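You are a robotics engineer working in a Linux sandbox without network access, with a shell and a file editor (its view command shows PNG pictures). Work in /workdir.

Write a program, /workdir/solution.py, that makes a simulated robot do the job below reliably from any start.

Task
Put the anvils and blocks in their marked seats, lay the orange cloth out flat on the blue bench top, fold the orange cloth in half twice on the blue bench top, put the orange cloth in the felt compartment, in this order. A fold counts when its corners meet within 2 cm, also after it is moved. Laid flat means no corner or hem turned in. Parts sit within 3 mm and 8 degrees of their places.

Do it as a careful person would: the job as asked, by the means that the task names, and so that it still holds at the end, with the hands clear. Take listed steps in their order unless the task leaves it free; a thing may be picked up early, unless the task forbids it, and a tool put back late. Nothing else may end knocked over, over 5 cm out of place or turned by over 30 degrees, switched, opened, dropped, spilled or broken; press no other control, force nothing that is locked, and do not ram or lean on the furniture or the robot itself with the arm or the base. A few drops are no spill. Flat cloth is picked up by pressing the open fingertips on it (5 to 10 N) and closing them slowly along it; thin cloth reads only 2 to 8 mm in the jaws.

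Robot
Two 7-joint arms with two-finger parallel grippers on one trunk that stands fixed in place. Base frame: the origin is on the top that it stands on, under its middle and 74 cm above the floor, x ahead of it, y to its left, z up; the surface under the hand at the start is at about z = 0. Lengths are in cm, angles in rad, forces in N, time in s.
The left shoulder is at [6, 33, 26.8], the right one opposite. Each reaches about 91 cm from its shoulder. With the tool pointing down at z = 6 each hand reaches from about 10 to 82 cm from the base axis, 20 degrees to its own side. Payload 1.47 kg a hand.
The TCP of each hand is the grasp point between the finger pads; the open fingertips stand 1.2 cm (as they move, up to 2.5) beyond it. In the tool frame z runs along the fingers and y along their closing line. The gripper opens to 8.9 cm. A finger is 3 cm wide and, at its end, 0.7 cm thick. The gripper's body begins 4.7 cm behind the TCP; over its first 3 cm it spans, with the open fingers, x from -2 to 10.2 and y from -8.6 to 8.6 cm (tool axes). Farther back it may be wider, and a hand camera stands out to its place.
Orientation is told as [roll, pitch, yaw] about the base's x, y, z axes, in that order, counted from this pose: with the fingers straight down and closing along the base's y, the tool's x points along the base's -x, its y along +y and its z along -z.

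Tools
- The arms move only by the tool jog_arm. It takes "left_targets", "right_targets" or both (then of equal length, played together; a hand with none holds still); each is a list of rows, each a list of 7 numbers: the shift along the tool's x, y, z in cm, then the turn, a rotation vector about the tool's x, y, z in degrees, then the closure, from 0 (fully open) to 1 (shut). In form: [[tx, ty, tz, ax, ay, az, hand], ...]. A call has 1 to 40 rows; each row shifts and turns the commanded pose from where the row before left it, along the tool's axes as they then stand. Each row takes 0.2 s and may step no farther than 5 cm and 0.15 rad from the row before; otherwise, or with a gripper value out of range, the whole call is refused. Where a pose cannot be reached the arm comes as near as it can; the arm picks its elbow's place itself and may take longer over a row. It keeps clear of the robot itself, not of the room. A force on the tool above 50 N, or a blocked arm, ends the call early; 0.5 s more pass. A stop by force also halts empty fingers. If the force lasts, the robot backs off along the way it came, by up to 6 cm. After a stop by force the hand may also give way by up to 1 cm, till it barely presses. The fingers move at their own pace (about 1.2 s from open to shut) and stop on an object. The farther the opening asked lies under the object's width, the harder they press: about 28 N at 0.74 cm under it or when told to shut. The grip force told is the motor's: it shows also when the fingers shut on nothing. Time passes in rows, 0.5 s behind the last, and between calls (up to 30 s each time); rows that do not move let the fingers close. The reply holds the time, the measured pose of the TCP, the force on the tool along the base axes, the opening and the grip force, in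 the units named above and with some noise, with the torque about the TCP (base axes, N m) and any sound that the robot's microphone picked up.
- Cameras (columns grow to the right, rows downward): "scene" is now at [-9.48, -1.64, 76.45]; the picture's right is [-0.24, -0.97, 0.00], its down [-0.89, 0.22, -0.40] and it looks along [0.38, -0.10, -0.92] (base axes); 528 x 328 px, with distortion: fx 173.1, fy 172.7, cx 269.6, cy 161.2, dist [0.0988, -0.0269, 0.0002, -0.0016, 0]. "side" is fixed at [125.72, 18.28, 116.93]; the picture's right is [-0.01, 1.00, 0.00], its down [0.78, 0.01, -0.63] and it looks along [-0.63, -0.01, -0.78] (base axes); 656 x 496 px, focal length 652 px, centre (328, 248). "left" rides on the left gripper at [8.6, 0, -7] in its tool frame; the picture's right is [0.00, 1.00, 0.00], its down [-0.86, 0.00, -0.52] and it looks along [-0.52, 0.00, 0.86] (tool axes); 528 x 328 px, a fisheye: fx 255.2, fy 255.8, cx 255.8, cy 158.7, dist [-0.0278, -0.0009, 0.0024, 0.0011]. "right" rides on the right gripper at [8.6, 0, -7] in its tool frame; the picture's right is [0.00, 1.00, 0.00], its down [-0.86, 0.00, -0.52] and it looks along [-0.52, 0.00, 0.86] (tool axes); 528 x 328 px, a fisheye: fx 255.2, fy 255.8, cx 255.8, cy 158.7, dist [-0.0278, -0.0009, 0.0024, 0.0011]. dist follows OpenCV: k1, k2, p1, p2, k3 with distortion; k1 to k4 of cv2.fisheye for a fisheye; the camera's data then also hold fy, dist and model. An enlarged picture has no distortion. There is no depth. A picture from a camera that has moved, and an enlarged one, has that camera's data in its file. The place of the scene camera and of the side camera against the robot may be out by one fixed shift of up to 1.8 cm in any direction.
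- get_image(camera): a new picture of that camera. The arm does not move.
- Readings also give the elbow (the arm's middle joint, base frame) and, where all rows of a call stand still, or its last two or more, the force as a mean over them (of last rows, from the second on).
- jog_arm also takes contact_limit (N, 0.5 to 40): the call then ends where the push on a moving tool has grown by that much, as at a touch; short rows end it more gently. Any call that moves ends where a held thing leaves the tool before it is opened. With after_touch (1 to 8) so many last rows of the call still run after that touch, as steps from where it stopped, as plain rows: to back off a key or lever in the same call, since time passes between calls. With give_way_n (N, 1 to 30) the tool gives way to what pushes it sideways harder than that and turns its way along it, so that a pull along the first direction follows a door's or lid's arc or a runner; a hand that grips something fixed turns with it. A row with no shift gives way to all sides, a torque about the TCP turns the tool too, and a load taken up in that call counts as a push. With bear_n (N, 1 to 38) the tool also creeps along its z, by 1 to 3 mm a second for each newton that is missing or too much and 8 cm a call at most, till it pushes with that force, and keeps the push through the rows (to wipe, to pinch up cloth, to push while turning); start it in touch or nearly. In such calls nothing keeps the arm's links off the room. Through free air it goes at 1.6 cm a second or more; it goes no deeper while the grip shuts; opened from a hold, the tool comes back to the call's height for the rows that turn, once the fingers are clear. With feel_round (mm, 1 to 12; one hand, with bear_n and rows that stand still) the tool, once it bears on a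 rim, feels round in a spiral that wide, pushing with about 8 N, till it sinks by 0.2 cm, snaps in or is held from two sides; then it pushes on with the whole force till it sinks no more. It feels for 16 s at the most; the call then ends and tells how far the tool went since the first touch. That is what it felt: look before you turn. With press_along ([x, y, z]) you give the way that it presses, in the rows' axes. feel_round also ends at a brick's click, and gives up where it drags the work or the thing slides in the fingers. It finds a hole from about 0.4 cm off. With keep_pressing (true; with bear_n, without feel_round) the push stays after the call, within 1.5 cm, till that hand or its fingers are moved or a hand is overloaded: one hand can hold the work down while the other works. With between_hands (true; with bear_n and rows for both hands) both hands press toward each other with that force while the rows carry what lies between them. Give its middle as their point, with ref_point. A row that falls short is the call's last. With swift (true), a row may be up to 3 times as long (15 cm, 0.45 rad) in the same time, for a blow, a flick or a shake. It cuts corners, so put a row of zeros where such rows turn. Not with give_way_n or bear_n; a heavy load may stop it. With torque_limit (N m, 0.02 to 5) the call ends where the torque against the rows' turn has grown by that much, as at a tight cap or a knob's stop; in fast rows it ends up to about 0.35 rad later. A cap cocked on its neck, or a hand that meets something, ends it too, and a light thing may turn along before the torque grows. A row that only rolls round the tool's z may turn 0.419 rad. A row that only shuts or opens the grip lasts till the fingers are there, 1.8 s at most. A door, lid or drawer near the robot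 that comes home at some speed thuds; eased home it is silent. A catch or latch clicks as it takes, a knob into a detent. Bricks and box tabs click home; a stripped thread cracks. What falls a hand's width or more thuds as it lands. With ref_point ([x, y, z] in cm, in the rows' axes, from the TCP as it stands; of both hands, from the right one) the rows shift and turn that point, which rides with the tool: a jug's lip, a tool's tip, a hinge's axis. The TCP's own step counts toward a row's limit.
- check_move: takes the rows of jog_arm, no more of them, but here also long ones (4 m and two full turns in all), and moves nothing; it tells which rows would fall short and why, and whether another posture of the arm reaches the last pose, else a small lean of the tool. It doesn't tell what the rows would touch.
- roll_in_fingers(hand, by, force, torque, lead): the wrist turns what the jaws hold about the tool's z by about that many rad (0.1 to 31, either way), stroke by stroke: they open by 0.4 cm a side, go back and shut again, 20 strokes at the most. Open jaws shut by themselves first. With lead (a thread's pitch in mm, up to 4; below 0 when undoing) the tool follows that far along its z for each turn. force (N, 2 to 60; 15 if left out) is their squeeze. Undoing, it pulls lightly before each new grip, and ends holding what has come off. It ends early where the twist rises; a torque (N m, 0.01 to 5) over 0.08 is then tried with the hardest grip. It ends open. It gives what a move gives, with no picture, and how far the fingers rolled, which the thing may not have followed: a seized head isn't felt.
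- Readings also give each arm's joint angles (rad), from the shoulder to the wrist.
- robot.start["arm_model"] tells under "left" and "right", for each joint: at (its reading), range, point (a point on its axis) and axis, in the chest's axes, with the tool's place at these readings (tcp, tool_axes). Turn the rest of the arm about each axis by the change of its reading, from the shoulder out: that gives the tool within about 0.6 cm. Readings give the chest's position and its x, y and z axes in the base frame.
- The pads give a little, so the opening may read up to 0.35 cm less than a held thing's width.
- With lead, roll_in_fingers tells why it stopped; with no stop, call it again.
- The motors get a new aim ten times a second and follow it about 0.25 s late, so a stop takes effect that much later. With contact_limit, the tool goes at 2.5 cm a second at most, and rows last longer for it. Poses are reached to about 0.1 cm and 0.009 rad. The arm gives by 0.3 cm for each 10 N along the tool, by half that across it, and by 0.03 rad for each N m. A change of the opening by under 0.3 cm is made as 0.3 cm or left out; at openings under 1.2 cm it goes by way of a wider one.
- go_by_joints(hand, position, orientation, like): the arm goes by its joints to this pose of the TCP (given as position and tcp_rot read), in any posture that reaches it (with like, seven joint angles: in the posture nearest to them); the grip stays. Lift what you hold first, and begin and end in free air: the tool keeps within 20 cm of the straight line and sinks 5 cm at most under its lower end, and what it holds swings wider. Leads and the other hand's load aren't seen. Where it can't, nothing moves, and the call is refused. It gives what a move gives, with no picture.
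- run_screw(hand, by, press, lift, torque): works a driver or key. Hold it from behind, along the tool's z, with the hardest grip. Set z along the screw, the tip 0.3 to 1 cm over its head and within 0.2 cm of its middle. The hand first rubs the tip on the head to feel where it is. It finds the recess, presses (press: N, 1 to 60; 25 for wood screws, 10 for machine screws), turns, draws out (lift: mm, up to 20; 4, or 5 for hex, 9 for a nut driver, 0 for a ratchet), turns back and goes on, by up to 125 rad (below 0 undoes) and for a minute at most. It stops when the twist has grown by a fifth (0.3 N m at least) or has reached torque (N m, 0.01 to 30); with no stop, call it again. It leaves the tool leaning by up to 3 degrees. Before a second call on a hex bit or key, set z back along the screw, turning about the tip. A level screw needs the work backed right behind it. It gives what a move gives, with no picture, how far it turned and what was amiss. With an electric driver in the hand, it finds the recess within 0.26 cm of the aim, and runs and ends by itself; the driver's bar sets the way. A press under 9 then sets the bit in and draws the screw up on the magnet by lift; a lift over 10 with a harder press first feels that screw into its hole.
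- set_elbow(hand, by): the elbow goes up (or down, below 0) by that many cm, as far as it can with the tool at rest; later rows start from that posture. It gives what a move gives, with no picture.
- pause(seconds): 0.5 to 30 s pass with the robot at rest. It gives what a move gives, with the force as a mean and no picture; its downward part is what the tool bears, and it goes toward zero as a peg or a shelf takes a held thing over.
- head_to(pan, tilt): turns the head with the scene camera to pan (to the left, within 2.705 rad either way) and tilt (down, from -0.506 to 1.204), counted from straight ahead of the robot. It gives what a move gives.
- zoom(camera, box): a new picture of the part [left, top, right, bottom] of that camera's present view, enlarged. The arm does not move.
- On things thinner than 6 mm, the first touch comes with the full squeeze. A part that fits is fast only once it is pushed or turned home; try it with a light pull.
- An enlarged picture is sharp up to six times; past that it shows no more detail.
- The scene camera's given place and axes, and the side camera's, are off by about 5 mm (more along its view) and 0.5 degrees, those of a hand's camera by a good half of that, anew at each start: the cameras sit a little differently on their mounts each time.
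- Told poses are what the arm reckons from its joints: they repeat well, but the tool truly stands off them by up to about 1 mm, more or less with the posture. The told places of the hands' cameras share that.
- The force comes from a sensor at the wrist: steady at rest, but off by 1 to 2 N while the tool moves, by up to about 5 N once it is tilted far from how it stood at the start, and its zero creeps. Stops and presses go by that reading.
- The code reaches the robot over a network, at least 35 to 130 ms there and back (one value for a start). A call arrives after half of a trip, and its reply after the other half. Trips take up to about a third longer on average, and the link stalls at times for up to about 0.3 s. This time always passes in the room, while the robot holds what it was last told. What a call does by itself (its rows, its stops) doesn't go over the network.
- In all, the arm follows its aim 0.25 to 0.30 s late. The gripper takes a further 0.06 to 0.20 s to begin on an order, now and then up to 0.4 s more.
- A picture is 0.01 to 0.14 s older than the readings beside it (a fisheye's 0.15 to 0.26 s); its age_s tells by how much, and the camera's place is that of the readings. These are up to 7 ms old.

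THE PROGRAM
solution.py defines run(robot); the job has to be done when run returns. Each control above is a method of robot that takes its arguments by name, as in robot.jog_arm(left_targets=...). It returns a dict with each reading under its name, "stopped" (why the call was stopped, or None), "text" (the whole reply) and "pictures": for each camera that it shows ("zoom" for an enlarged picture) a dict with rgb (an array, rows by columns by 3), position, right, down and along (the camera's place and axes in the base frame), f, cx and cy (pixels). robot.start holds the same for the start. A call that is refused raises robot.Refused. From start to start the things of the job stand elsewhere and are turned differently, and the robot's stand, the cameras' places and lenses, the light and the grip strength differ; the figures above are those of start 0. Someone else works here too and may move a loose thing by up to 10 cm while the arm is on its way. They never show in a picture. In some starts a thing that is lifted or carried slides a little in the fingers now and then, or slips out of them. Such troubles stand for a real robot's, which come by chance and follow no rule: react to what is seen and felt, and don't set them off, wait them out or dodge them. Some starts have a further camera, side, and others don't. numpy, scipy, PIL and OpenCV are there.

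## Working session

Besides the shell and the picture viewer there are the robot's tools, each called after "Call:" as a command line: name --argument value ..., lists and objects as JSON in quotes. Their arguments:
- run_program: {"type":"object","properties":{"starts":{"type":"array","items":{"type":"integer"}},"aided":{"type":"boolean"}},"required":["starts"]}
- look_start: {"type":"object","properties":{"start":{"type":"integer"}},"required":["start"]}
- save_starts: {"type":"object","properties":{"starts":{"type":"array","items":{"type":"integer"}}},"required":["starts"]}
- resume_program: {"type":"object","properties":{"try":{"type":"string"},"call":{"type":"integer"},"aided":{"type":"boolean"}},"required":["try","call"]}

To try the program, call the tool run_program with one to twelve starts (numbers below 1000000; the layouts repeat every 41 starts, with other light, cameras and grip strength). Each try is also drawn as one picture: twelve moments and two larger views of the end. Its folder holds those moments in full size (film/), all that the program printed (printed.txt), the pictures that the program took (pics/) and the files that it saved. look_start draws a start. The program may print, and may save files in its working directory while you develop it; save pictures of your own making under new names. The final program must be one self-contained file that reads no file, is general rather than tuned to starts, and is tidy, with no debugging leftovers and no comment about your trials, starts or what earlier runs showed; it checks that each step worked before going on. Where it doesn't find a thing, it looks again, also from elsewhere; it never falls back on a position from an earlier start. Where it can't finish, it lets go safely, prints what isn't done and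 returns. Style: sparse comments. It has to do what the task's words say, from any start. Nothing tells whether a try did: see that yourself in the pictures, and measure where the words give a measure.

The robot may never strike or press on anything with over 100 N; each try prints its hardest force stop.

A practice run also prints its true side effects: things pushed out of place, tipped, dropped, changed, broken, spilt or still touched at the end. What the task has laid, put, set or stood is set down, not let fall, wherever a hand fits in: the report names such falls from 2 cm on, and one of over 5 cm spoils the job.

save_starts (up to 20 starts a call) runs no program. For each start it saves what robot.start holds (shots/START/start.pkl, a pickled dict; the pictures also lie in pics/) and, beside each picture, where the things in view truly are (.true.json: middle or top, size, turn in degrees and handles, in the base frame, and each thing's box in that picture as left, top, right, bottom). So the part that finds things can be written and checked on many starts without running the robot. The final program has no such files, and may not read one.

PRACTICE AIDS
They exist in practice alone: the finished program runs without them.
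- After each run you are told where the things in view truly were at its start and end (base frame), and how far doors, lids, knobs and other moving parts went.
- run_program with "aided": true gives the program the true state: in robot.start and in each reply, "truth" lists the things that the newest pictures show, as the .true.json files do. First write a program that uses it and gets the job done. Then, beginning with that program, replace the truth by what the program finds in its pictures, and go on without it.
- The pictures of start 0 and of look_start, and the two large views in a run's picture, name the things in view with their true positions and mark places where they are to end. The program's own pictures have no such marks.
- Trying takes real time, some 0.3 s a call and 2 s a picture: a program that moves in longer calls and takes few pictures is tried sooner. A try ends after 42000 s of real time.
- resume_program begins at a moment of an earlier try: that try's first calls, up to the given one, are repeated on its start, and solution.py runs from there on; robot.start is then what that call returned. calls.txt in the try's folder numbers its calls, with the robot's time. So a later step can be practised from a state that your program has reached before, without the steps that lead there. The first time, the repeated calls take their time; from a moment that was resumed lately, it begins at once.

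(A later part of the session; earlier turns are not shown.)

```bash
cd /workdir; cat src/fold.py
```

```text
BITE, CARRY_PITCH = 2.6, 0.8
TRAIN = 24.1
# The lower pad lifts a drooping hem along its arc, or it would fold it under: way outward, height and opening.
SCOOP = [(0.5, -2.0, 4.6), (1.0, -1.5, 4.0), (1.3, -0.9, 3.4), (1.4, -0.3, 2.8), (1.4, 0.1, 2.4), (1.3, 0.2, 2.4), (0.8, 0.2, 2.4),
         (0.3, 0.2, 2.4), *[(0, 0.2, width) for width in (2.4, 1.6, 0.8, 0, 0, 0)]]


def layer_corners(view, corner, inward, screens):
    """Where corners of cloth show in a view from in front, the clearest first: two sharp edges run inward round a bright wedge."""
    grid, angles = pixel_grid([220, 220]), np.radians(np.arange(-30, 31, 7.5))
    places = corner + 0.3 * UP + (grid * 0.04 - 3.2) @ [level(heading(inward) + s * np.pi / 4) for s in (-1, 1)]
    red, _, blue = np.moveaxis(sample(blur(view.rgb, 0.9), view.project(places)), -1, 0)
    tone = np.log(red + 40) - 0.3 * np.log(blue + 40)
    slope, legs = np.dstack([cv2.Scharr(tone, -1, *d) / 32 for d in ((1, 0), (0, 1))]), {}
    for order, angle in product((1, -1), angles):
        along, across = level(angle)[:2][::order], level(angle + np.pi / 2)[:2][::order]
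        rise = np.float32(slope @ across)
        edge = rise - 1.5 * np.abs(slope @ along) - np.max([sample(rise, grid + across * s) for s in (-2.5, 2.5)], 0).clip(0)
        edge = cv2.dilate(np.float32(np.clip(edge / 0.025, 0, 1)), np.ones((2, 2)))
        ahead, behind = (np.mean([sample(edge, grid + along * s) for s in steps], 0) for steps in (range(2, 9), range(-9, -3)))
        legs[order, angle] = ahead - 0.3 * behind
    score = blur(np.max([np.minimum(legs[1, a], legs[-1, b]) for a, b in product(angles, repeat=2) if -0.7 < a + b < 0.45], 0), 1)
    on_cloth = np.roll(red - blue, (-4, -4), (0, 1)) > 0.3 * np.percentile(red - blue, 90)
    peaks = (score == ndimage.maximum_filter(score, 13)) & (score > 0.55) & on_cloth
    found = places[peaks][np.argsort(-score[peaks])]
    return found[in_sight(view, found, 12) & ~hidden(screens, view.pose.p, found, -0.15)]


def clasp_pose(tips, outward, pitch, width=0.0):
    """The right hand pitched over to take a hem between its jaws; tips is the end of the lower pad."""
    axes = tool_axes(heading(outward) - np.pi / 2, -outward * pitch)
    return tips_at(tips + axes[:, 1] * np.sign(axes[2, 1]) * width / 2, axes, width)


class EndHold(Hold):
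    """The end of the once folded cloth: the left hand pinches its closed corner, the right clasps its open one."""

    def __init__(self, rig, corner, outward, width, gape=3.8):
        mouths = [corner - outward * (gape + ON_HEM) + np.cross(outward, UP) * by for by in (width - FINGER_IN + 0.5, FINGER_IN + 0.1)]
        super().__init__(rig, {h: (mouth, outward) for h, mouth in zip(HANDS, mouths)}, (1, -1), gape)
        self.pinching = ["left"]

    def tools(self, station):
        outward = level(station[3])
        lead = unit(UP * max(station[2], 2) + 2 * outward) * (self.depth - BITE - 0.55)
        return {**super().tools(station), "right": clasp_pose(self.mouth("right", station) + lead, outward, CARRY_PITCH)}


class Folding(Spreading):
    """Spreads the cloth, folds it twice and lays it on the felt.

    For a fold the cloth is hung up by one end, its free half is laid down backward, and the held end is brought forward onto it.
    """

    def side_pinch(self, outline, side, offset):
        """A pinch across one side of the outline, offset along it from its middle."""
        outward, middle = outline.facing(*side), outline.at(side).mean(0)
        axes = np.array([np.cross(UP, outward), outward])
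        hem = np.polyfit(*axes @ (outline.stretch(*side)[10:-10] - middle).T, 1)
        return middle + [offset, np.polyval(hem, offset) - GAPE - ON_HEM] @ axes, outward

    def turning_point(self, hold, hem, outward):
        return hold.at(hem - outward * (TRAIN - hold.depth), 12, outward)

    def first_holds(self, outline):
        outward, hem = -self.across, self.place(-1, -5)
        side = max(outline.sides, key=lambda side: outline.facing(*side) @ self.way(-80))
        half = min(outline.length(*side) + 0.4, CLOTH_SIDE) / 2 - FINGER_IN
        hold = Hold(self.rig, {h: self.side_pinch(outline, side, SIDE[h] * half) for h in HANDS}, (1, 1), GAPE)
        hold.neat, drop, turning_point = True, CLOTH_SIDE - hold.depth, self.turning_point(hold, hem, outward)
        yield self.over_brink(hold, outward, drop, [turning_point])
        hold.descent = [hold.at(hem - outward * 9, 12, outward), turning_point]
        yield hold.hang(hold.at(hem + outward * 9, drop + 3.2, outward))

    def free_corner(self, hand, guess, outward, sideways, bluntest):
        """Where a corner of the cloth's free end lies, or None if it is cut off or its layers have come apart."""
        view, axes = self.rig.close_up(hand, guess, 7), np.array([outward, sideways])
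        points = view.on_level(np.argwhere(cloth_mask(view, self.site))[::3, ::-1], 0.2)
        points = points[~hidden(self.obstacles + view.fingers, view.pose.p, points, 0.3)] - guess
        points = points[(np.abs(points) < 6).all(1)] @ axes.T
        if len(points) < 200:
            return None
        a, b = points.T
        aside = np.percentile(b[a > np.percentile(a, 99.9) - 3.5], 99.8)
        corner = np.array([np.percentile(a[b > aside - 3.5], 99.8), aside])
        cut = corner.sum() - np.percentile(a + b, 99.98)
        split = norm(points[(a + 0.4 * b).argmax()] - points[(0.4 * a + b).argmax()])
        debug("corner", dict(keep=1, view=view, case=self.site.case), hand, self.site.case.inv()(guess + corner @ axes), *corner, cut, split, cloth_truth(self))
        return guess + corner @ axes if cut < bluntest and split < 2.0 and norm(corner) < 4 else None

    def free_end(self, hold, bluntest):
        """The left and the right corner that lie before the hands, or None if they are not lying straight."""
        outward, corners = level(hold.station[3]), []
        for h in HANDS:
            sideways = np.cross(UP, outward) * hold.side * SIDE[h]
            guess = at_height(hold.mouth(h, hold.station), 0) + outward * (TRAIN - hold.depth) + sideways * FINGER_IN
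            corners.append(self.free_corner(h if h in hold.pinching else "left", guess, outward, sideways, bluntest))
            if corners[-1] is None:
                return None
        hem, axis = corners[0] - corners[1], unit(at_height(np.mean(corners, 0) - hold.station[:3], 0))
        debug("square", norm(hem) - hold.span - 2 * FINGER_IN, hem @ axis)
        return corners if abs(norm(hem) - hold.span - 2 * FINGER_IN) < 2 and abs(hem @ axis) < 1.7 else None

    def lay_back(self, hold, bluntest):
        """Hang the cloth up and lay its free half down; gives that half's corners."""
        self.trail, self.held = None, []
        for way_up in (hold.rise, hold.rise[-2:], hold.rise[-2:]):
            self.carry(hold, way_up)
            self.tighten(hold)
            self.carry(hold, hold.descent, 3, rest=3)
            corners = self.free_end(hold, bluntest)
            if corners:
                return corners
            debug("ACT", "re")
        self.follow(hold, glide([hold.station, hold.at(hold.station[:3] - 6 * level(hold.station[3]), 1.5)]))
        raise Trouble("the cloth's free end would not lie straight")

    def bring_over(self, hold, hem, outward, ground):
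        """Carry the held end forward until it is at hem, and pin it there."""
        short = hold.depth - 1.3
        self.carry(hold, [hold.at(hem - outward * (short + by), z, outward) for by, z in ((6.5, 10.5), (1.5, 4.5), (0, 2.1))], 2.2)
        self.trail, self.last_seen, hold.ground = outward, hem - outward * CLOTH_SIDE / 4, ground
        self.land(hold)

    def corners_apart(self, stacks):
        """The hands that see corners which do not meet; a stack is its place, its number of corners, its diagonal and the view's heading."""
        rig, apart = self.rig, []
        goals = {h: camera_pose(place, 18, heading(self.way(sight)), 0.75) for h, (place, _, _, sight) in stacks.items()}
        rig.move({h: rig.route(h, goal, 8) for h, goal in goals.items()}, FULL_OPEN, step=4.8, swing=0.14, rest=2)
        for h, (place, count, diagonal, _) in stacks.items():
            view = rig.close_up(h, place + self.way(diagonal), 4.5)
            corners = layer_corners(view, place, self.way(diagonal), self.obstacles)[:count]
            spread = norm(corners[:, None] - corners).max() if len(corners) else np.inf
            debug("front", dict(keep=1, view=view, case=self.site.case, corner=place, inward=self.way(diagonal)), h, len(corners), "SPREAD", float(spread), fold_error(15 if max(s[1] for s in stacks.values()) > 2 else 31), cloth_truth(self))
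            if spread > 1.93:
                apart.append(h)
        return apart

    def inspect(self, stacks):
        """Make sure that the corners meet, if need be after pressing them flat."""
        apart = self.corners_apart(stacks)
        if len(stacks) == 2 and apart:
            self.look_from_above(self.last_seen, 20)
        for hand in apart:
            place, count, diagonal, _ = stacks[hand]
            self.pat(hand, place + self.way(diagonal) + UP * count * LAYER, -self.way(diagonal), 2.5)
            if len(apart) == 2:
                self.look_from_above(self.last_seen, 20)
        if apart and self.corners_apart(stacks):
            raise Trouble("the cloth's corners do not meet")

    def checked(self, outline, length):
        debug("FOLDED", fold_error(length))
        if not (outline.is_rectangle(length, CLOTH_SIDE / 2, 2.2) and 0.935 < outline.share * 2 * CLOTH_SIDE / length < 1.11):
            raise Trouble("the cloth's layers do not lie evenly")
        return outline

    def first_fold(self, hold):
        """The fold is set a little askew, against the way in which the second fold will shift its layers."""
        debug("ACT", "f1")
        self.pinch(hold, 0.8)
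        left, right = self.lay_back(hold, 1.4)
        line, hem = unit(left - right), (left + right) / 2
        self.bring_over(hold, hem + line * (0.65 + 0.4 * (hold.station[:3] - hem) @ line), level(heading(line) - np.pi / 2 + 0.02), 0)
        self.unpinch(hold, hold.gape + 0.2)
        self.inspect({"left": (left, 2, 135, 135), "right": (right, 2, 45, 45)})
        return self.checked(self.look(20, 0.3), CLOTH_SIDE)

    def slide(self, spot, layers, shift, spin=0.0):
        """Press the open fingertips on the folded cloth and move it over the bench as one piece."""
        rig, facing = self.rig, self.way(170 - np.degrees(max(spin, 0)))
        self.press_on(Hold(rig, {"left": (at_height(spot, (layers + 1) * LAYER / 2), facing)}, [-1], 7.0, sweep=0), 7.0)
        start, shares = rig.pose("left"), np.linspace(0, 1, int(max(norm(shift) / 1.5, abs(spin) / 0.13)) + 5)[1:]
        rig.move({"left": [Pose(start.p + at_height(shift, 0) * s, turn(UP * spin * s) @ start.R) for s in shares]}, swing=0.149, rest=1)
        debug("slid", rig.force("left"))
        rig.stroke({"left": np.outer([0.5, 1.5, 4], UP)}, [7.0] * 3)

    def open_corner(self, outline):
        """Where the cloth's own corners meet on the side of the case, the way that side faces and its width."""
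        edge, end = (max(outline.sides, key=lambda side: outline.facing(*side) @ -way) for way in (self.across, self.along))
        outward = unit(np.cross(outline.facing(*edge), UP) * outline.length(*edge) + outline.facing(*end) * outline.length(*end))
        axes, mark = np.array([outward, np.cross(UP, outward)]), outline.at(end[1])
        points = (outline.points - mark) @ axes.T
        return mark + points[norm(points) < 3.5].max(0) @ axes, outward, np.ptp(points[points[:, 0] > -5, 1])

    def clasp(self, outline, layers, spot, facing, angle, grasp):
        """Slide the open corner off the bench's edge into the right hand's waiting jaws.

        The fingers come in at angle to the cloth's side, and their tips reach grasp along it and across it.
        """
        rig, length = self.rig, 2 * CLOTH_SIDE / layers
        corner, outward, _ = self.open_corner(outline)
        press, spin = np.array([-3.5 - 0.28 * length, -8.5, 0]), wrap(heading(facing) - heading(outward))
        start = corner + turn(UP * heading(outward)) @ press
        end = self.place(spot, self.brink + 1.2) + turn(UP * heading(facing)) @ press
        self.slide(start, layers, end - start, spin)
        self.last_seen = end + turn(UP * spin) @ (outline.middle - start)
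        for _ in range(2):
            outline = self.checked(self.look(8 + 0.4 * length), length)
            self.brink = self.find_brink(outline.view, spot)
            corner, outward, width = self.open_corner(outline)
            inward, back = np.cross(outward, UP), level(heading(outward) + angle)
            tips, start = corner - grasp[0] * outward + grasp[1] * inward, corner + turn(UP * heading(outward)) @ press
            shift = inward * ((self.place(0, self.brink - 0.7) - tips - 1.55 * np.cross(back, UP)) @ self.across) / (inward @ self.across)
            debug("edge", self.brink, self.site.case.inv()(corner), np.degrees(heading(-outward) - heading(self.along)), width, norm(shift))
            waiting = clasp_pose(tips + shift - 2.2 * UP, back, 1.3, 4.6)
            beside = waiting.shifted(-2.5 * self.across)
            if not (rig.move({"right": rig.route("right", beside.shifted(9 * UP), 14) + [beside.shifted(4.5 * UP)]}, 4.6, rest=1)
                    and rig.move({"right": [beside, waiting]}, step=0.5, contact_limit=12, rest=2)):
                raise Trouble("the right hand did not get to the bench's edge")
            debug("waiting", rig.force("right"), rig.state["right_joint angles"], rig.pose("right").p - waiting.p)
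            self.slide(start, layers, shift)
            debug("hand", dict(keep=1, view=rig.close_up("right", tips + shift, 5), case=self.site.case), cloth_truth(self))
            away = level(heading(outward) + np.pi / 2 - angle)
            scoop = [clasp_pose(tips + shift + away * by + UP * z, back, 1.3, w).p - waiting.p for by, z, w in SCOOP]
            rig.stroke({"right": scoop}, [w for *_, w in SCOOP])
            debug("clasped", rig.width("right"), rig.force("right"))
            debug("hand", dict(keep=1, view=rig.close_up("right", tips + shift, 4), case=self.site.case), cloth_truth(self))
            if layers / 2 + 0.4 < rig.width("right") / LAYER < 2.3 * layers:
                return corner + shift, outward, width
            rig.move({"right": waiting}, 4.6, rest=4)
            self.slide(start + shift, layers, -shift)
        raise Trouble("the right hand did not catch the cloth's corner")

    def unclasp(self, outward):
        way = (0, 0.3), (0, 0.6), (0, 0.7), (0.5, 0.7), (1.5, 0.8), (2.5, 1.1), (3.3, 1.8), (3.8, 3), (3.9, 6)
        self.rig.stroke({"right": [outward * by + UP * z for by, z in way]}, [2.0] * len(way))

    def second_fold(self, outline):
        debug("ACT", "f2")
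        rig, outward = self.rig, -self.along
        hold = EndHold(rig, *self.clasp(outline, 2, -1, self.way(196), 0, (BITE, FINGER_IN)))
        rig.move({"right": hold.tools(hold.station)["right"]})
        self.pinch(hold, 0.9, 1.65 * LAYER)
        drop, top, start = CLOTH_SIDE - hold.depth, self.place(-16.5, -2.5), hold.station[:3]
        hold.rise = [hold.at(start, 8), hold.at(0.8 * start + 0.2 * top, drop + 3), hold.at(top, drop + 3, outward)]
        hold.descent = [hold.at(self.place(-5.5, -1.1), drop - 1.5, outward), hold.at(self.place(3.5, 0), drop - 7, outward),
                        self.turning_point(hold, self.place(-6, 0), outward)]
        closed, corner = self.lay_back(hold, 2.2)
        line = unit(closed - corner)
        outward = np.cross(line, UP) * hold.side
        self.bring_over(hold, corner + 0.05 * outward + line * (hold.span / 2 + FINGER_IN - 0.95), unit(outward - 0.15 * line), 2 * LAYER)
        tips = corner - (BITE + 0.95) * outward + (FINGER_IN - 0.85) * line + 1.1 * UP
        rig.move({"right": clasp_pose(tips, outward, CARRY_PITCH)}, step=0.6)
        debug("peek", self, tips, rig.force("right"), self.site.case.inv()(rig.state["right_elbow"]))
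        self.unclasp(outward)
        self.unpinch(hold, hold.gape - 0.6)
        self.inspect({"left": (closed, 2, -45, -78), "right": (corner, 4, 45, 45)})
        return self.checked(self.look(14, 0.3), CLOTH_SIDE / 2)

    def stow(self, outline):
        """Take the packet by its four corners, so that they stay together, and lay it on the felt."""
        debug("ACT", "st")
        rig, felt, outward = self.rig, self.site.case(FELT), self.way(-45)
        corner, facing, _ = self.clasp(outline, 4, -9, self.way(188), np.pi / 4, (2.3, 2.3))
        back, drop = level(heading(facing) + np.pi / 4), 18
        rig.move({"left": rig.route("left", Pose(self.place(-3, 12) + 28 * UP, tool_axes(heading(-self.across))))})
        up = [clasp_pose(corner - back * by + UP * z, back, pitch) for by, z, pitch in ((5, 5, 1.0), (10, 14, 0.6))]
        up.append(clasp_pose(self.place(-9, -13) + UP * (drop + 9), self.way(255), 0.45))
        over, down = ([clasp_pose(felt + outward * by + UP * z, outward, 0.45) for by, z in way] for way in
                      (((-4, drop + 7), (-10, drop + 4), (-10.5, drop + 1.5)), ((-6, drop - 1.6), (2, 9), (6.1, 3.4), (7.5, 1.6))))
        self.trail = None
        for way, step, rest in ((up, 2.5, 0), (over, 2, 3), (down, 1.5, 1)):
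            arrived = rig.move({"right": way}, step=step, rest=rest)
            self.last_seen = rig.pose("right").p
            debug("peek", self, rig.pose("right").p, rig.width("right"), rig.force("right"))
            if not (arrived and self.holds("right")):
                if self.holds("right") and self.last_seen[2] > 9:
                    rig.move({"right": rig.route("right", clasp_pose(self.place(-8, -5) + 2 * UP, back, 0.45), self.last_seen[2])}, step=2.5)
                raise Trouble("the cloth did not get to the felt")
        self.unclasp(outward)
        debug("peek", self, felt + 8 * outward)
        self.pat("right", felt + 10.4 * outward + 4 * LAYER * UP, outward, 1.5)
        self.inspect({"right": (felt + 10.5 * outward, 4, 135, 135)})
        self.last_seen = felt
        outline = self.checked(self.look(14, FELT[2] + 0.3), CLOTH_SIDE / 2)
        debug("STOWED", np.abs(self.site.case.inv()(outline.points) - FELT).max(0), fold_error(15))
        if np.any(np.abs(self.site.case.inv()(outline.points) - FELT)[:, :2] > FELT_HALF + 0.3):
            raise Trouble("the cloth is not inside the felt compartment")

    def run(self):
        while True:
            self.steps_done = 0
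            hold = self.spread(lambda outline: self.first_feasible(self.first_holds(outline)))
            try:
                self.steps_done = 1
                packet = self.second_fold(self.first_fold(hold))
                self.steps_done = 2
                return self.stow(packet)
            except (Trouble, self.rig.robot.Refused) as trouble:
                self.recover(trouble)
```

```bash
cd /workdir; cat src/spread.py
```

```text
class Spreading(ClothWork):
    """Opens the cloth out by hanging it up and drawing it out on the bench, again and again."""

    def __init__(self, site):
        super().__init__(site)
        self.trail, self.held, self.steps_done = None, [], 0
        self.deadline = self.rig.state["time"] + PATIENCE

    def trust(self, outline, mark):
        """How likely a mark is at one of the cloth's own corners; the one that hung lowest always is."""
        odds = outline.neatness(mark) - 0.5
        if self.trail is not None:
            odds += 2.5 * np.exp(((outline.at(mark) - outline.points) @ self.trail).min() / 4)
        former = [0.75 * trust for place, trust in self.held if mark == min(outline.marks, key=lambda m: norm(outline.at(m) - place))]
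        return max([1 / (1 + np.exp(-odds))] + former)

    def was_held(self, outline, marks):
        return len(self.held) == 2 and all(norm(outline.at(marks) - place).min() < 7 for place, _ in self.held)

    def single_holds(self, outline, marks):
        """Pinches for the left hand: at those of the marks that look most like corners, else anywhere on the cloth."""
        spots = []
        for trust, mark in sorted(((self.trust(outline, m), m) for m in marks), reverse=True):
            inward = unit(outline.edges(mark).sum(0))
            spots.append((trust, outline.at(mark) + inward * 5.8, -inward))
        inner = [p for p in Plan(outline.middle, 15, 2.5).points.reshape(-1, 3) if outline.depth(p) > 2]
        for point in sorted(inner, key=outline.depth, reverse=True):
            spots += [(0, at_height(point, z), way) for z in (0, FELT[2]) for way in (self.along, self.across)]
        for (trust, mouth, outward), camera in product(spots, (1, -1)):
            if outline.depth(mouth) > 1:
                hold = Hold(self.rig, {"left": (mouth, outward)}, [camera], GAPE)
                hold.trusts = {"left": trust}
                debug("note", hold, "D", trust, self.site.case.inv()(mouth))
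                yield hold.lay(self.place(15, 16), self.way(48), 36, 43)

    def corner_pinch(self, outline, mark, leaving, chord, sense, depth):
        """The pinch next to a mark on the edge that leaves it."""
        along = level(heading(chord) + np.clip(wrap(heading(leaving) - heading(chord)), -0.6, 0.6))
        inward = np.cross(UP, along) * sense
        for shift in np.arange(FINGER_IN - 0.2, 7, 0.5):
            mouth = outline.at(mark) + along * shift + inward * depth
            if outline.depth(mouth) > 0.4:
                break
        return mouth, -inward

    def edge_holds(self, outline, first, last, gape):
        """The ways to take the outline's stretch between two marks by its ends."""
        chord = outline.at(last) - outline.at(first)
        pinches = [self.corner_pinch(outline, first, outline.edges(first)[0], chord, 1, gape + ON_HEM),
                   self.corner_pinch(outline, last, outline.edges(last)[1], -chord, -1, gape + ON_HEM)]
        for order, cameras in product((1, -1), ((1, 1), (-1, 1), (1, -1))):
            hold = Hold(self.rig, dict(zip(HANDS, pinches[::order])), cameras, gape)
            hold.trusts = {h: self.trust(outline, mark) for h, mark in zip(HANDS, (first, last)[::order])}
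            yield hold

    def over_brink(self, hold, outward, drop, end):
        """Plan to hang the cloth beside the bench and to draw it up over the edge, which wipes its lower hem straight."""
        hold.descent = [hold.at(self.place(0, self.brink + by), z, outward) for by, z in ((-5, drop), (-5, drop - 8), (4, 0.7 * drop - 5))] + end
        return hold.hang(hold.at(self.place(0, self.brink - 2), drop + 4, outward))

    def on_bench(self, hold):
        forward, overhang = -hold.side * self.across, max(hold.span + 2 * FINGER_IN - CLOTH_SIDE, 0)
        drop = np.hypot(CLOTH_SIDE - hold.depth, CLOTH_SIDE - hold.span)
        return hold.lay(self.place(overhang / 2, 1) + 14 * forward, forward, drop, 35)

    def rough_holds(self, outline, gape):
        """Two-handed holds on a cloth that is still doubled, those first that are most likely on one hem."""
        trust, edges = {m: self.trust(outline, m) for m in outline.marks}, []
        for a, b in product(outline.marks, repeat=2):
            length, way = outline.length(a, b), len(outline.stretch(a, b)) * outline.STEP
            if 17 < length < CLOTH_SIDE + 2 and way < min(1.5 * length, CLOTH_SIDE + 9) and max(trust[a], trust[b]) > 0.4:
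                whole = np.exp(-((CLOTH_SIDE - length) / 7) ** 2 - outline.waviness(a, b) / 3)
                if not self.was_held(outline, (a, b)):
                    edges.append((trust[a] + trust[b] + max(trust[a], trust[b]) + 1.2 * whole, a, b))
        for merit, a, b in sorted(edges, reverse=True):
            if merit > max(edges)[0] - 0.9:
                for hold in self.edge_holds(outline, a, b, gape):
                    hold.neat = min(outline.neatness(a), outline.neatness(b)) > 0.3 and outline.length(a, b) > CLOTH_SIDE - 2.5
                    edge = hold.neat and hold.side < 0
                    debug("note", hold, "R" + "-+"[int(hold.side < 0)] + "e" * int(edge), merit, hold.trusts, self.site.case.inv()(outline.at([a, b]))[:, :2].ravel(), hold.span, max(edges)[0])
                    yield self.ironed(hold) if edge else self.on_bench(hold)

    def ironed(self, hold):
        outward = -hold.side * self.across
        return self.over_brink(hold, outward, CLOTH_SIDE - hold.depth, [hold.at(self.place(0, v), z, outward) for v, z in ((5, 4), (12, 2.5))])

    def hem_holds(self, outline, tries):
        """Holds on a hem of a cloth that lies nearly open. Taking the hem next to the case turns it a quarter round each time."""
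        options = []
        for side in outline.sides:
            neatness = min(outline.neatness(side[0]), outline.neatness(side[1]), 1)
            merit = neatness - 0.6 * max(abs(outline.length(*side) - CLOTH_SIDE) - 1.4, 0) - 0.8 * outline.facing(*side) @ self.along
            for hold in self.edge_holds(outline, *side, GAPE):
                hold.neat = True
                options.append((max(merit, -1) + 0.01 * merit - (0.3 * hold.side + 0.9 * self.was_held(outline, side)) * tries, hold))
        for merit, hold in sorted(options, key=lambda option: -option[0]):
            if hold.side < 0:
                debug("note", hold, "He", merit, np.degrees(hold.station[3] - heading(self.along)), hold.span)
                yield self.ironed(hold)
            debug("note", hold, "H" + "-+"[int(hold.side < 0)], merit, np.degrees(hold.station[3] - heading(self.along)), hold.span)
            yield self.on_bench(hold)

    def tighten(self, hold):
        """Draw the hands apart until the cloth is taut between them or a whole hem long."""
        rig, full = self.rig, CLOTH_SIDE - 2 * FINGER_IN
        if len(hold.pinching) == 2 and hold.span < full - 0.6:
            hold.span = full
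            taut = not self.follow(hold, [hold.station], contact_limit=3.5)
            tips = [rig.pose(h)([0, 0, tip_reach(0)]) for h in HANDS]
            hold.span = norm(tips[0] - tips[1]) - 0.5 * taut
            debug("tightened", taut, hold.span, {h: (rig.force(h), rig.width(h)) for h in HANDS})

    def lay_out(self, hold):
        debug("ACT", *hold.note)
        self.pinch(hold)
        self.trail, self.held = None, []
        single = max(self.rig.width(h) for h in hold.hands) < 2.5 * LAYER
        self.carry(hold, hold.rise[:-1])
        self.tighten(hold)
        self.carry(hold, hold.rise[-1:] + hold.descent)
        if hold.neat and single:
            self.land(hold)
            self.unpinch(hold, hold.gape + 1)
        else:
            self.follow(hold, glide([hold.station, hold.at(hold.station[:3] - 0.6 * level(hold.station[3]), 1.3)]))
            self.let_go()
        self.trail = unit(at_height(hold.rise[-1] - hold.station, 0))
        self.held = [(hold.mouth(h, hold.station) - 3 * self.trail, trust) for h, trust in hold.trusts.items()]
        self.last_seen = hold.station[:3] + (12 if len(hold.hands) == 1 else 9) * self.trail

    def spread(self, usable):
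        """Lay the cloth out until it is flat and usable gives a hold on it.

        Layers that keep clinging together are parted by narrower pinches, then by one far from the edges.
        """
        doubled, opened, stuck, smoothed = 0, 0, 0, False
        while self.rig.state["time"] < self.deadline:
            outline, bluntest = self.look(), np.pi if smoothed else 2.1
            hold = outline.is_flat(bluntest) and usable(outline)
            if hold:
                return hold
            faults = outline.faulty_corners(bluntest)
            smoothed = outline.share > 0.92 and 0 < len(faults) < 3 and max(cut for *_, cut in faults) < 3.5 and not smoothed
            if not smoothed:
                stuck = stuck % 6 + 1 if outline.share < 0.52 else 0
                if outline.share > 0.76:
                    opened += 1
                    hold = opened <= 6 and self.first_feasible(self.hem_holds(outline, opened))
                elif (outline.share > 0.3 or self.held) and stuck < 6:
                    doubled += 1
                    hold = doubled <= 5 and self.first_feasible(self.rough_holds(outline, 4.0 if stuck < 4 else 3.2))
                if not hold:
                    doubled, opened, hold = 0, 0, self.first_feasible(self.single_holds(outline, outline.marks if stuck < 6 else []))
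                if not hold:
                    raise Trouble("the cloth is out of reach")
            try:
                if hold:
                    self.lay_out(hold)
                else:
                    for corner, outward, cut in faults:
                        self.pat("left", corner - 1.2 * outward, outward, np.clip(2 * cut + 0.5, 3, 6))
            except (Trouble, self.rig.robot.Refused) as trouble:
                self.recover(trouble)
        raise Trouble("the cloth would not lie as it should")

    def recover(self, trouble):
        print(f"{trouble}; trying again")
        debug("TROUBLE", str(trouble))
        self.let_go()
```

```bash
cd /workdir; cat src/run_res.py src/known.py; cat src/shapes.py; sed -n 1,140p src/survey.py
```

```text
def known_site(rig):
    site = Site.__new__(Site)
    site.rig, site.case = rig, Pose([27.66, -1.33, 0], turn(UP * np.radians(45.23)))
    rig.mount["left"] = Pose([-0.05, 0.02, -0.25], turn(np.radians([0.05, -0.08, -0.02])))
    b = site.bench = Bench.__new__(Bench)
    b.plan = Plan(site.case.p, 85, .5)
    q = site.case.inv()(b.plan.points)
    b.map = clearance((abs(q[..., 0] - 15.1) < 60) & (abs(q[..., 1] - 9.1) < 35.5), .5)
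    return site


def run(robot):
    rig = DEV["rig"] = Rig(robot)
    DEV["limit"] = 1500
    robot.start["pictures"]["side"] = robot.get_image(camera="side")["pictures"]["side"]
    try:
        job = Folding(known_site(rig))
        job.last_seen = job.site.case([32, -3, 0])
        outline = job.look()
        debug("flat", outline.is_flat())
        job.stow(job.second_fold(job.first_fold(job.first_feasible(job.first_holds(outline)))))
    except (Exception, OutOfTime):
        debug("CRASH", traceback.format_exc()[-900:])


def known_site(rig):
    site = Site.__new__(Site)
    site.rig, site.case = rig, Pose([27.66, -1.33, 0], turn(UP * np.radians(45.23)))
    rig.mount["left"] = Pose([-0.05, 0.02, -0.25], turn(np.radians([0.05, -0.08, -0.02])))
    b = site.bench = Bench.__new__(Bench)
    b.plan = Plan(site.case.p, 85, .5)
    q = site.case.inv()(b.plan.points)
    b.map = clearance((abs(q[..., 0] - 15.1) < 60) & (abs(q[..., 1] - 9.1) < 35.5), .5)
    return site




class Solid:
    """A box, or a cylinder along its z, given by its half sizes."""

    def __init__(self, half, pose, round_=False):
        self.half, self.round = np.array(half, float), round_
        self.pose = pose if isinstance(pose, Pose) else Pose(pose)

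    def placed(self, pose):
        return Solid(self.half, pose @ self.pose, self.round)

    def distance(self, points):
        q = (points - self.pose.p) @ self.pose.R
        if self.round:
            d = np.stack([norm(q[..., :2]), np.abs(q[..., 2])], -1) - self.half[1:]
        else:
            d = np.abs(q) - self.half
        return norm(np.maximum(d, 0)) + np.minimum(d.max(-1), 0)

    def hit(self, origin, rays, grow=0.0):
        """The multiple of each ray at which it enters, or infinity."""
        o, d, half = (origin - self.pose.p) @ self.pose.R, rays @ self.pose.R + 1e-12, self.half + grow
        near, far = (-np.sign(d) * half - o) / d, (np.sign(d) * half - o) / d
        near, far = near.max(-1), far.min(-1)
        if self.round:
            a, b = (d[..., :2] ** 2).sum(-1), d[..., :2] @ o[:2]
            square = b * b - a * (o[:2] @ o[:2] - half[0] ** 2)
            root = np.sqrt(np.maximum(square, 0))
            near, far = np.maximum(near, (-b - root) / a), np.minimum(far, (-b + root) / a)
        return np.where((near < far) & (far > 0), near, np.inf)


def hidden(solids, eye, points, grow=-0.03):
    out = np.zeros(points.shape[:-1], bool)
    for solid in solids:
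        out |= solid.hit(eye, points - eye, grow) < 1
    return out


def line_edge(a, b, face1=UP, face2=UP, spacing=0.25):
    """Edge samples, each with its point, tangent and the normals of the faces that meet there."""
    a, b = np.array(a, float), np.array(b, float)
    n = max(1, round(norm(b - a) / spacing))
    return np.array([[a + (b - a) * (i + 0.5) / n, unit(b - a), unit(face1), unit(face2)] for i in range(n)])


def ring_edge(middle, radius, cap, side=True):
    n = round(2 * np.pi * radius / 0.25)
    spokes = [level(a) for a in np.arange(n) * 2 * np.pi / n]
    return np.array([[middle + r * radius, np.cross(UP, r), UP * cap, r if side else UP * cap] for r in spokes])


def frame_edge(middle, half_x, half_y, spacing=0.25):
    corners = np.array(middle) + np.array([[-1, -1, 0], [1, -1, 0], [1, 1, 0], [-1, 1, 0]]) * [half_x, half_y, 0]
    return np.vstack([line_edge(corners[i - 1], corners[i], spacing=spacing) for i in range(4)])


def prism_edge(profile, half_x):
    """Edges of an anticlockwise (y, z) profile drawn out along x."""
    points = np.array([[0, y, z] for y, z in profile], float)
    x = np.array([1.0, 0, 0])
    faces = np.cross(np.roll(points, -1, 0) - points, x)
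    edges = []
    for i, p in enumerate(points):
        edges.append(line_edge(p - x * half_x, p + x * half_x, faces[i - 1], faces[i]))
        edges += [line_edge(points[i - 1] + s * half_x, p + s * half_x, faces[i - 1], s) for s in (x, -x)]
    return np.vstack(edges)


def cylinder(radius, low, high):
    return Solid([radius, radius, (high - low) / 2], UP * (high + low) / 2, True)


def tilts(spacing, limit=180):
    """Rotations that tip z over by up to limit degrees, evenly spread."""
    out = []
    for tilt in np.radians(np.arange(0, limit + 1, spacing)):
        n = max(1, round(360 * np.sin(tilt) / spacing))
        out += [turn(level(a) * tilt) for a in np.arange(n) * 2 * np.pi / n]
    return out


def spins(count, span=np.pi):
    return [turn(UP * a) for a in np.arange(count) * span / count]


class Shape:
    def __init__(self, solids, edges=()):
        self.solids = solids
        rims = [ring_edge(s.pose.p + UP * cap * (s.half[2] - 0.04), s.half[0] - 0.04, cap)
                for s in solids if s.round for cap in (1, -1)]
        self.edges = np.vstack([*edges, *rims])
        self.points = self.edges[:, 0]
        self.foot = min(s.pose.p[2] - s.half[2] for s in solids)

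    def placed(self, pose):
        return [s.placed(pose) for s in self.solids]

    def outline(self, eye):
        """Points and tangents of the edges that show from eye, all in the shape's own frame."""
        facing = np.einsum("nij,nj->ni", self.edges[:, 2:], unit(eye - self.points)).max(1) > 0.02
        points, tangents = [self.points[facing]], [self.edges[facing, 1]]
        for s in self.solids:
            if s.round and norm(eye[:2]) > 0.25 * norm(eye):
                along = np.outer(np.arange(0.2 - s.half[2], s.half[2] - 0.1, 0.22), UP)
                for sign in (1, -1):
                    flank = level(heading(eye) + sign * np.arccos(min(1, s.half[0] / norm(eye[:2]))))
                    points.append(s.pose.p + flank * s.half[0] + along)
                    tangents.append(np.tile(UP, (len(along), 1)))
        points, tangents = np.vstack(points), np.vstack(tangents)
        shown = ~hidden(self.solids, eye, points, -0.07)
        return points[shown], tangents[shown]


FLAT_ANVIL = Shape([cylinder(2.0, 0.25, 1.75), cylinder(0.9, -1.75, 0.29)])
VEE_BODY = Shape([cylinder(1.7, -0.1, 1.1), cylinder(0.9, -2.1, -0.06)])
VEE_ANVIL = Shape(VEE_BODY.solids + [Solid([1.15, 0.22, 0.55], [0, y, 1.55]) for y in (0.93, -0.93)],
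                  [prism_edge([(0, 1.1), (1.15, 1.1), (1.15, 2.1), (0.9, 2.1)], 1.15),
                   prism_edge([(0, 1.1), (-0.9, 2.1), (-1.15, 2.1), (-1.15, 1.1)], 1.15)])
BLOCK = Shape([Solid([1.6, 2.2, 0.9], [0, 0, 0])],
              [prism_edge([(-2.17, -0.87), (2.17, -0.87), (2.17, 0.88), (-2.17, 0.88)], 1.57)])
SHAPES = {"flat anvil": FLAT_ANVIL, "vee anvil": VEE_ANVIL, "steel block": BLOCK, "brass block": BLOCK}

# The case's frame: origin on the bench under its middle, x along the labels as they read, y toward the felt.
CASE_TOP = 4.2
FELT = np.array([0.0, 2.8, 1.8])
FELT_HALF = np.array([10.2, 10.0])
SEATS = {"flat anvil": [-8.0, -10.4, 3.95], "vee anvil": [-2.6, -10.4, 4.3],
         "steel block": [2.8, -10.15, 4.4], "brass block": [8.0, -10.15, 4.4]}
LABELS = np.array([[seat[0], -13.06, CASE_TOP] for seat in SEATS.values()])
BOARD = Solid([13, 18, 0.6], [0, -3.4, 0.6])
STANDS = [Solid([1.6, 1.6, 1.1], [x, -18.15, 2.3]) for x in (-3.5, 9.5)]
CASE = Shape([BOARD, *STANDS, Solid([11, 3.2, 1.5], [0, -10.4, 2.7]), Solid([11, 0.4, 1.5], [0, 13.2, 2.7]),
              Solid([*FELT_HALF, 0.3], FELT - UP * 0.3), *[Solid([0.4, 10.4, 1.5], [x, 3.2, 2.7]) for x in (-10.6, 10.6)],
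              *[Solid([1.35, 1.35, 0.25], [x, y, 1.45]) for x in (-10.4, 10.4) for y in (-13, 13)]],
             [*[frame_edge(label, 1.81, 0.47) for label in LABELS], frame_edge(UP * CASE_TOP, 10.96, 13.56, 1.0),
              frame_edge([0, 2.85, CASE_TOP], 10.32, 10.08, 0.7), frame_edge([0, -3.4, 1.2], 12.96, 17.97, 1.5)])
SEAT_ROW = Shape(CASE.solids, [*[frame_edge(label, 1.81, 0.47) for label in LABELS],
                               frame_edge([0, -10.4, CASE_TOP], 10.96, 3.16, 0.6),
                               *[frame_edge(at_height(seat, CASE_TOP), 1.78, 2.39) if SHAPES[name] is BLOCK else
                                 ring_edge(at_height(seat, CASE_TOP), 1.075, 1, False) for name, seat in SEATS.items()]])

ROBOT_FEET = [Solid([radius, radius, 13], [x, y, 13], True) for x, y, radius in ((0, 0, 7.5), (6, 33, 7), (6, -33, 7))]


def gripper_solids(width):
    """The fingers, their links and the hand's body, in the tool frame."""
    tip, solids = tip_reach(width), []
    for side in (1, -1):
        solids += [Solid([1.55, 0.36, 1.0], [0, side * (width / 2 + 0.36), tip - 1.0]),
                   Solid([1.55, 0.6, 2.3], [0, side * (width / 2 + 0.6), tip - 3.9]),
                   Solid([1.7, 1.7, 2.0], [0, side * (width / 2 + 2.2), tip - 6.3])]
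    return solids + [Solid([3.8, 5.5, 5.0], [0, 0, -12.5]), Solid([4.5, 4.5, 8.0], [0, 0, -22], True)]


def gripper_points(width):
    """Points on the skin of the hand and of its camera, in the tool frame."""
    grid = np.stack(np.meshgrid(*[np.linspace(-1, 1, 5)] * 3), -1).reshape(-1, 3)
    grid = grid[np.abs(grid).max(1) == 1]
    camera = [Solid([2.0, 2.5, 2.4], [8.4, 0, -7.8]), Solid([3.0, 2.5, 1.5], [6.0, 0, -11.0])]
    return np.vstack([s.pose(grid * s.half) for s in gripper_solids(width) + camera])


def gap(solids, points):
    """The least distance of the points from the solids and from the bench top."""
    low = points[points[:, 2] < max(9, points[:, 2].min() + 0.1)]
    return min([low[:, 2].min()] + [s.distance(low).min() for s in solids])


class Plan:
    """A square grid over the bench, as seen from above."""

    def __init__(self, middle, half, cell):
        self.corner, self.cell = np.asarray(middle[:2], float) - half, cell
        xy = self.corner + pixel_grid([int(2 * half / cell) + 1] * 2) * cell
        self.points = np.dstack([xy, np.zeros(xy.shape[:2])])

    def cells(self, points):
        return (np.asarray(points)[..., :2] - self.corner) / self.cell

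    def places(self, cells):
        return np.insert(self.corner + np.asarray(cells, float) * self.cell, 2, 0, -1)

    def paint(self, view, image, z=0.0):
        """The image laid on the level z, and which cells it covers."""
        points = self.points + UP * z
        seen = in_sight(view, points)
        return sample(image.astype(np.float32), view.project(points)) * seen, seen


def clearance(mask, cell):
    """How far each cell lies inside the mask; negative outside it."""
    return np.float32(ndimage.distance_transform_edt(mask) - ndimage.distance_transform_edt(~mask)) * cell


def is_orange(rgb):
    hue, saturation, value = colours(rgb)
    return ((hue < 42) | (hue > 345)) & (saturation > 0.3) & (value > 0.06)


class Bench:
    """The blue top as far as the views show it, with the case and the cloth on it but without the robot's feet."""

    def __init__(self, views, case):
        self.plan = plan = Plan(case.p, 85, 0.5)
        top, seen = 0, 0
        for view in views:
            hue, saturation, _ = colours(view.rgb)
            blue = (hue > 185) & (hue < 245) & (saturation > 0.11)
            painted, covered = plan.paint(view, blue | (is_orange(view.rgb) & (saturation > 0.45)))
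            weight = (view.f[0] / norm(plan.points - view.pose.p)) ** 2
            top, seen = top + painted * weight, seen + covered * weight
        board = BOARD.placed(case).distance(plan.points) < 2.5
        pieces = ndimage.label(ndimage.binary_opening((top > 0.5 * seen) | board, iterations=2))[0]
        top = pieces == np.bincount(pieces[board]).argmax()
        self.map = clearance(clearance(top, plan.cell) > -4, plan.cell) - 4

    def depth(self, points):
        return sample(self.map, self.plan.cells(points))


def part_evidence(view, case, bench):
    """The pixels that are grey, black or yellow, unlike the bench, the wood and the felt."""
    hue, saturation, value = colours(view.rgb)
    red, green, blue = np.moveaxis(blur(view.rgb, 0.8) + 6, -1, 0)
    warmth = (red - blue) / (red + blue)
    pixels = pixel_grid(view.size)
    on_top = case.inv()(view.on_level(pixels, CASE_TOP))
    label = (np.abs(on_top[..., 1] - LABELS[0, 1]) < 0.65) & (np.abs(on_top[..., 0]) < 10.2)
    ground = view.on_level(pixels, 0)
    on_bench = bench.depth(ground) > 0.5
    if on_bench.mean() < 0.02:
        return np.zeros(view.rgb.shape, np.float32)
    cool, light = min(np.percentile(warmth[on_bench], 20), -0.12), np.median(value[on_bench])
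    plain = green < 1.08 * np.maximum(red, blue)
    dark = plain & (value < 0.55 * light) & (np.abs(warmth) < 0.13)
    grey = plain & ~dark & (warmth > 0.4 * cool) & (warmth < 0.09)
    gold = np.minimum(red, green) - blue
    wood = (BOARD.placed(case).distance(ground) < 0.1) & (hue > 25) & (hue < 65)
    yellow = (hue > 34) & (hue < 70) & (gold > (1.4 * np.percentile(gold[wood], 80) if wood.sum() > 3000 else 60))
    fair = ~label & ~hidden([*view.fingers, *ROBOT_FEET], view.pose.p, ground[::2, ::2], 0.2).repeat(2, 0).repeat(2, 1)
    return np.dstack([grey * np.where(on_bench, 1, 0.3), dark, yellow]).astype(np.float32) * fair[..., None]


def edge_responses(view, middle, scale, half):
    """A patch round middle at scale pixels per cm: its axes, and how strongly edges of 8 directions show in it."""
    sight = unit(middle - view.pose.p)
    right = unit(np.cross(view.pose.R[:, 1], sight))
    axes = np.array([right, np.cross(sight, right)])
    places = middle + (pixel_grid([2 * half + 1] * 2) - half) @ axes / scale
    shrink = view.f[0] / norm(middle - view.pose.p) / scale
    tone = sample(np.sqrt(blur(view.rgb, max(0.6, 0.5 * shrink)) + 8), view.project(places))
    gx, gy = (cv2.Scharr(tone, -1, *d) / 32 for d in ((1, 0), (0, 1)))
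    xx, yy, xy = (gx * gx).sum(-1), (gy * gy).sum(-1), (gx * gy).sum(-1)
    strength, angle = np.sqrt(xx + yy), 0.5 * np.arctan2(2 * xy, xx - yy)
    across = np.dstack([np.cos(angle), np.sin(angle)]) * 1.5
    beside = [sample(strength, pixel_grid(strength.shape) + s * across) for s in (1, -1)]
    crest = np.clip((strength - 0.5 * (beside[0] + beside[1])) / 0.25, 0, 1) * (strength > np.maximum(*beside))
    maps = np.array([blur(cv2.dilate(np.float32(crest * np.cos(angle - k * np.pi / 8) ** 10), np.ones((2, 2))), 0.8)
                     for k in range(8)])
    return axes, (maps - 0.7 * blur(maps.mean(0), 3)) * in_sight(view, places)


def search_poses(views, shape, rotations, middle, span, screens, keep):
    """The best poses, among these rotations and shifts of up to span from middle."""
    scale = 8.0
    reach = int(span * 1.8 * scale)
    half = reach + int(3.4 * scale)
    steps = np.arange(-span, span + 0.01, 0.16)
    shifts = np.stack(np.meshgrid(steps, steps, steps), -1).reshape(-1, 3)
    shifts = shifts[np.min([s.distance(middle + shifts) for s in screens] + [middle[2] + shifts[:, 2]], 0) > -0.5]
    patches = []
    for view in views:
        axes, maps = edge_responses(view, middle, scale, half)
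        rays = middle + shifts - view.pose.p
        flat = (rays @ axes.T) * (norm(middle - view.pose.p) ** 2 / (rays @ (middle - view.pose.p)))[:, None]
        column, row = np.clip(np.round(flat * scale).astype(int) + reach, 0, 2 * reach).T
        windows = np.lib.stride_tricks.sliding_window_view(maps, (2 * reach + 1,) * 2, (1, 2))
        patches.append((view.pose.p, axes, windows, row * (2 * reach + 1) + column))
    results = []
    for R in rotations:
        total, count = np.zeros(len(shifts), np.float32), 0
        for eye, axes, windows, index in patches:
            points, tangents = shape.outline((eye - middle) @ R)
            rays = points @ R.T + middle - eye
            flat = (rays @ axes.T) * (norm(middle - eye) ** 2 / (rays @ (middle - eye)))[:, None]
            column, row = (np.round(flat * scale).astype(int) + half - reach).T
            direction = np.round((heading(axes @ R @ tangents.T) + np.pi / 2) * 8 / np.pi).astype(int) % 8
            total += windows[direction, row, column].sum(0).ravel()[index]
            count += len(points) + 25
        total[middle[2] + shifts[:, 2] + (shape.points @ R[2]).min() < -0.4] = -1
        best = total.argmax()
        results.append((total[best] / count, Pose(middle + shifts[best], R)))
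    return [pose for _, pose in sorted(results, key=lambda r: -r[0])[:keep]]


def locate(views, shape, middle, screens):
    """The pose in which a shape lies near middle, whichever way up, and how well the views agree with it."""
    views = [v for v in views if in_sight(v, middle, 10)]
    distinct = []
    for view in sorted(views, key=lambda v: -v.f[0] * in_sight(v, middle + VEE_BODY.points * 1.5).mean() ** 4):
        if all(norm(view.pose.p - other.pose.p) > 3 for other in distinct):
            distinct.append(view)
    if len(distinct) < 2:
        return Pose(middle), 0.0
    if shape is BLOCK:
        rotations = [tilt @ spin for tilt in tilts(11, 34) for spin in spins(20)]
```

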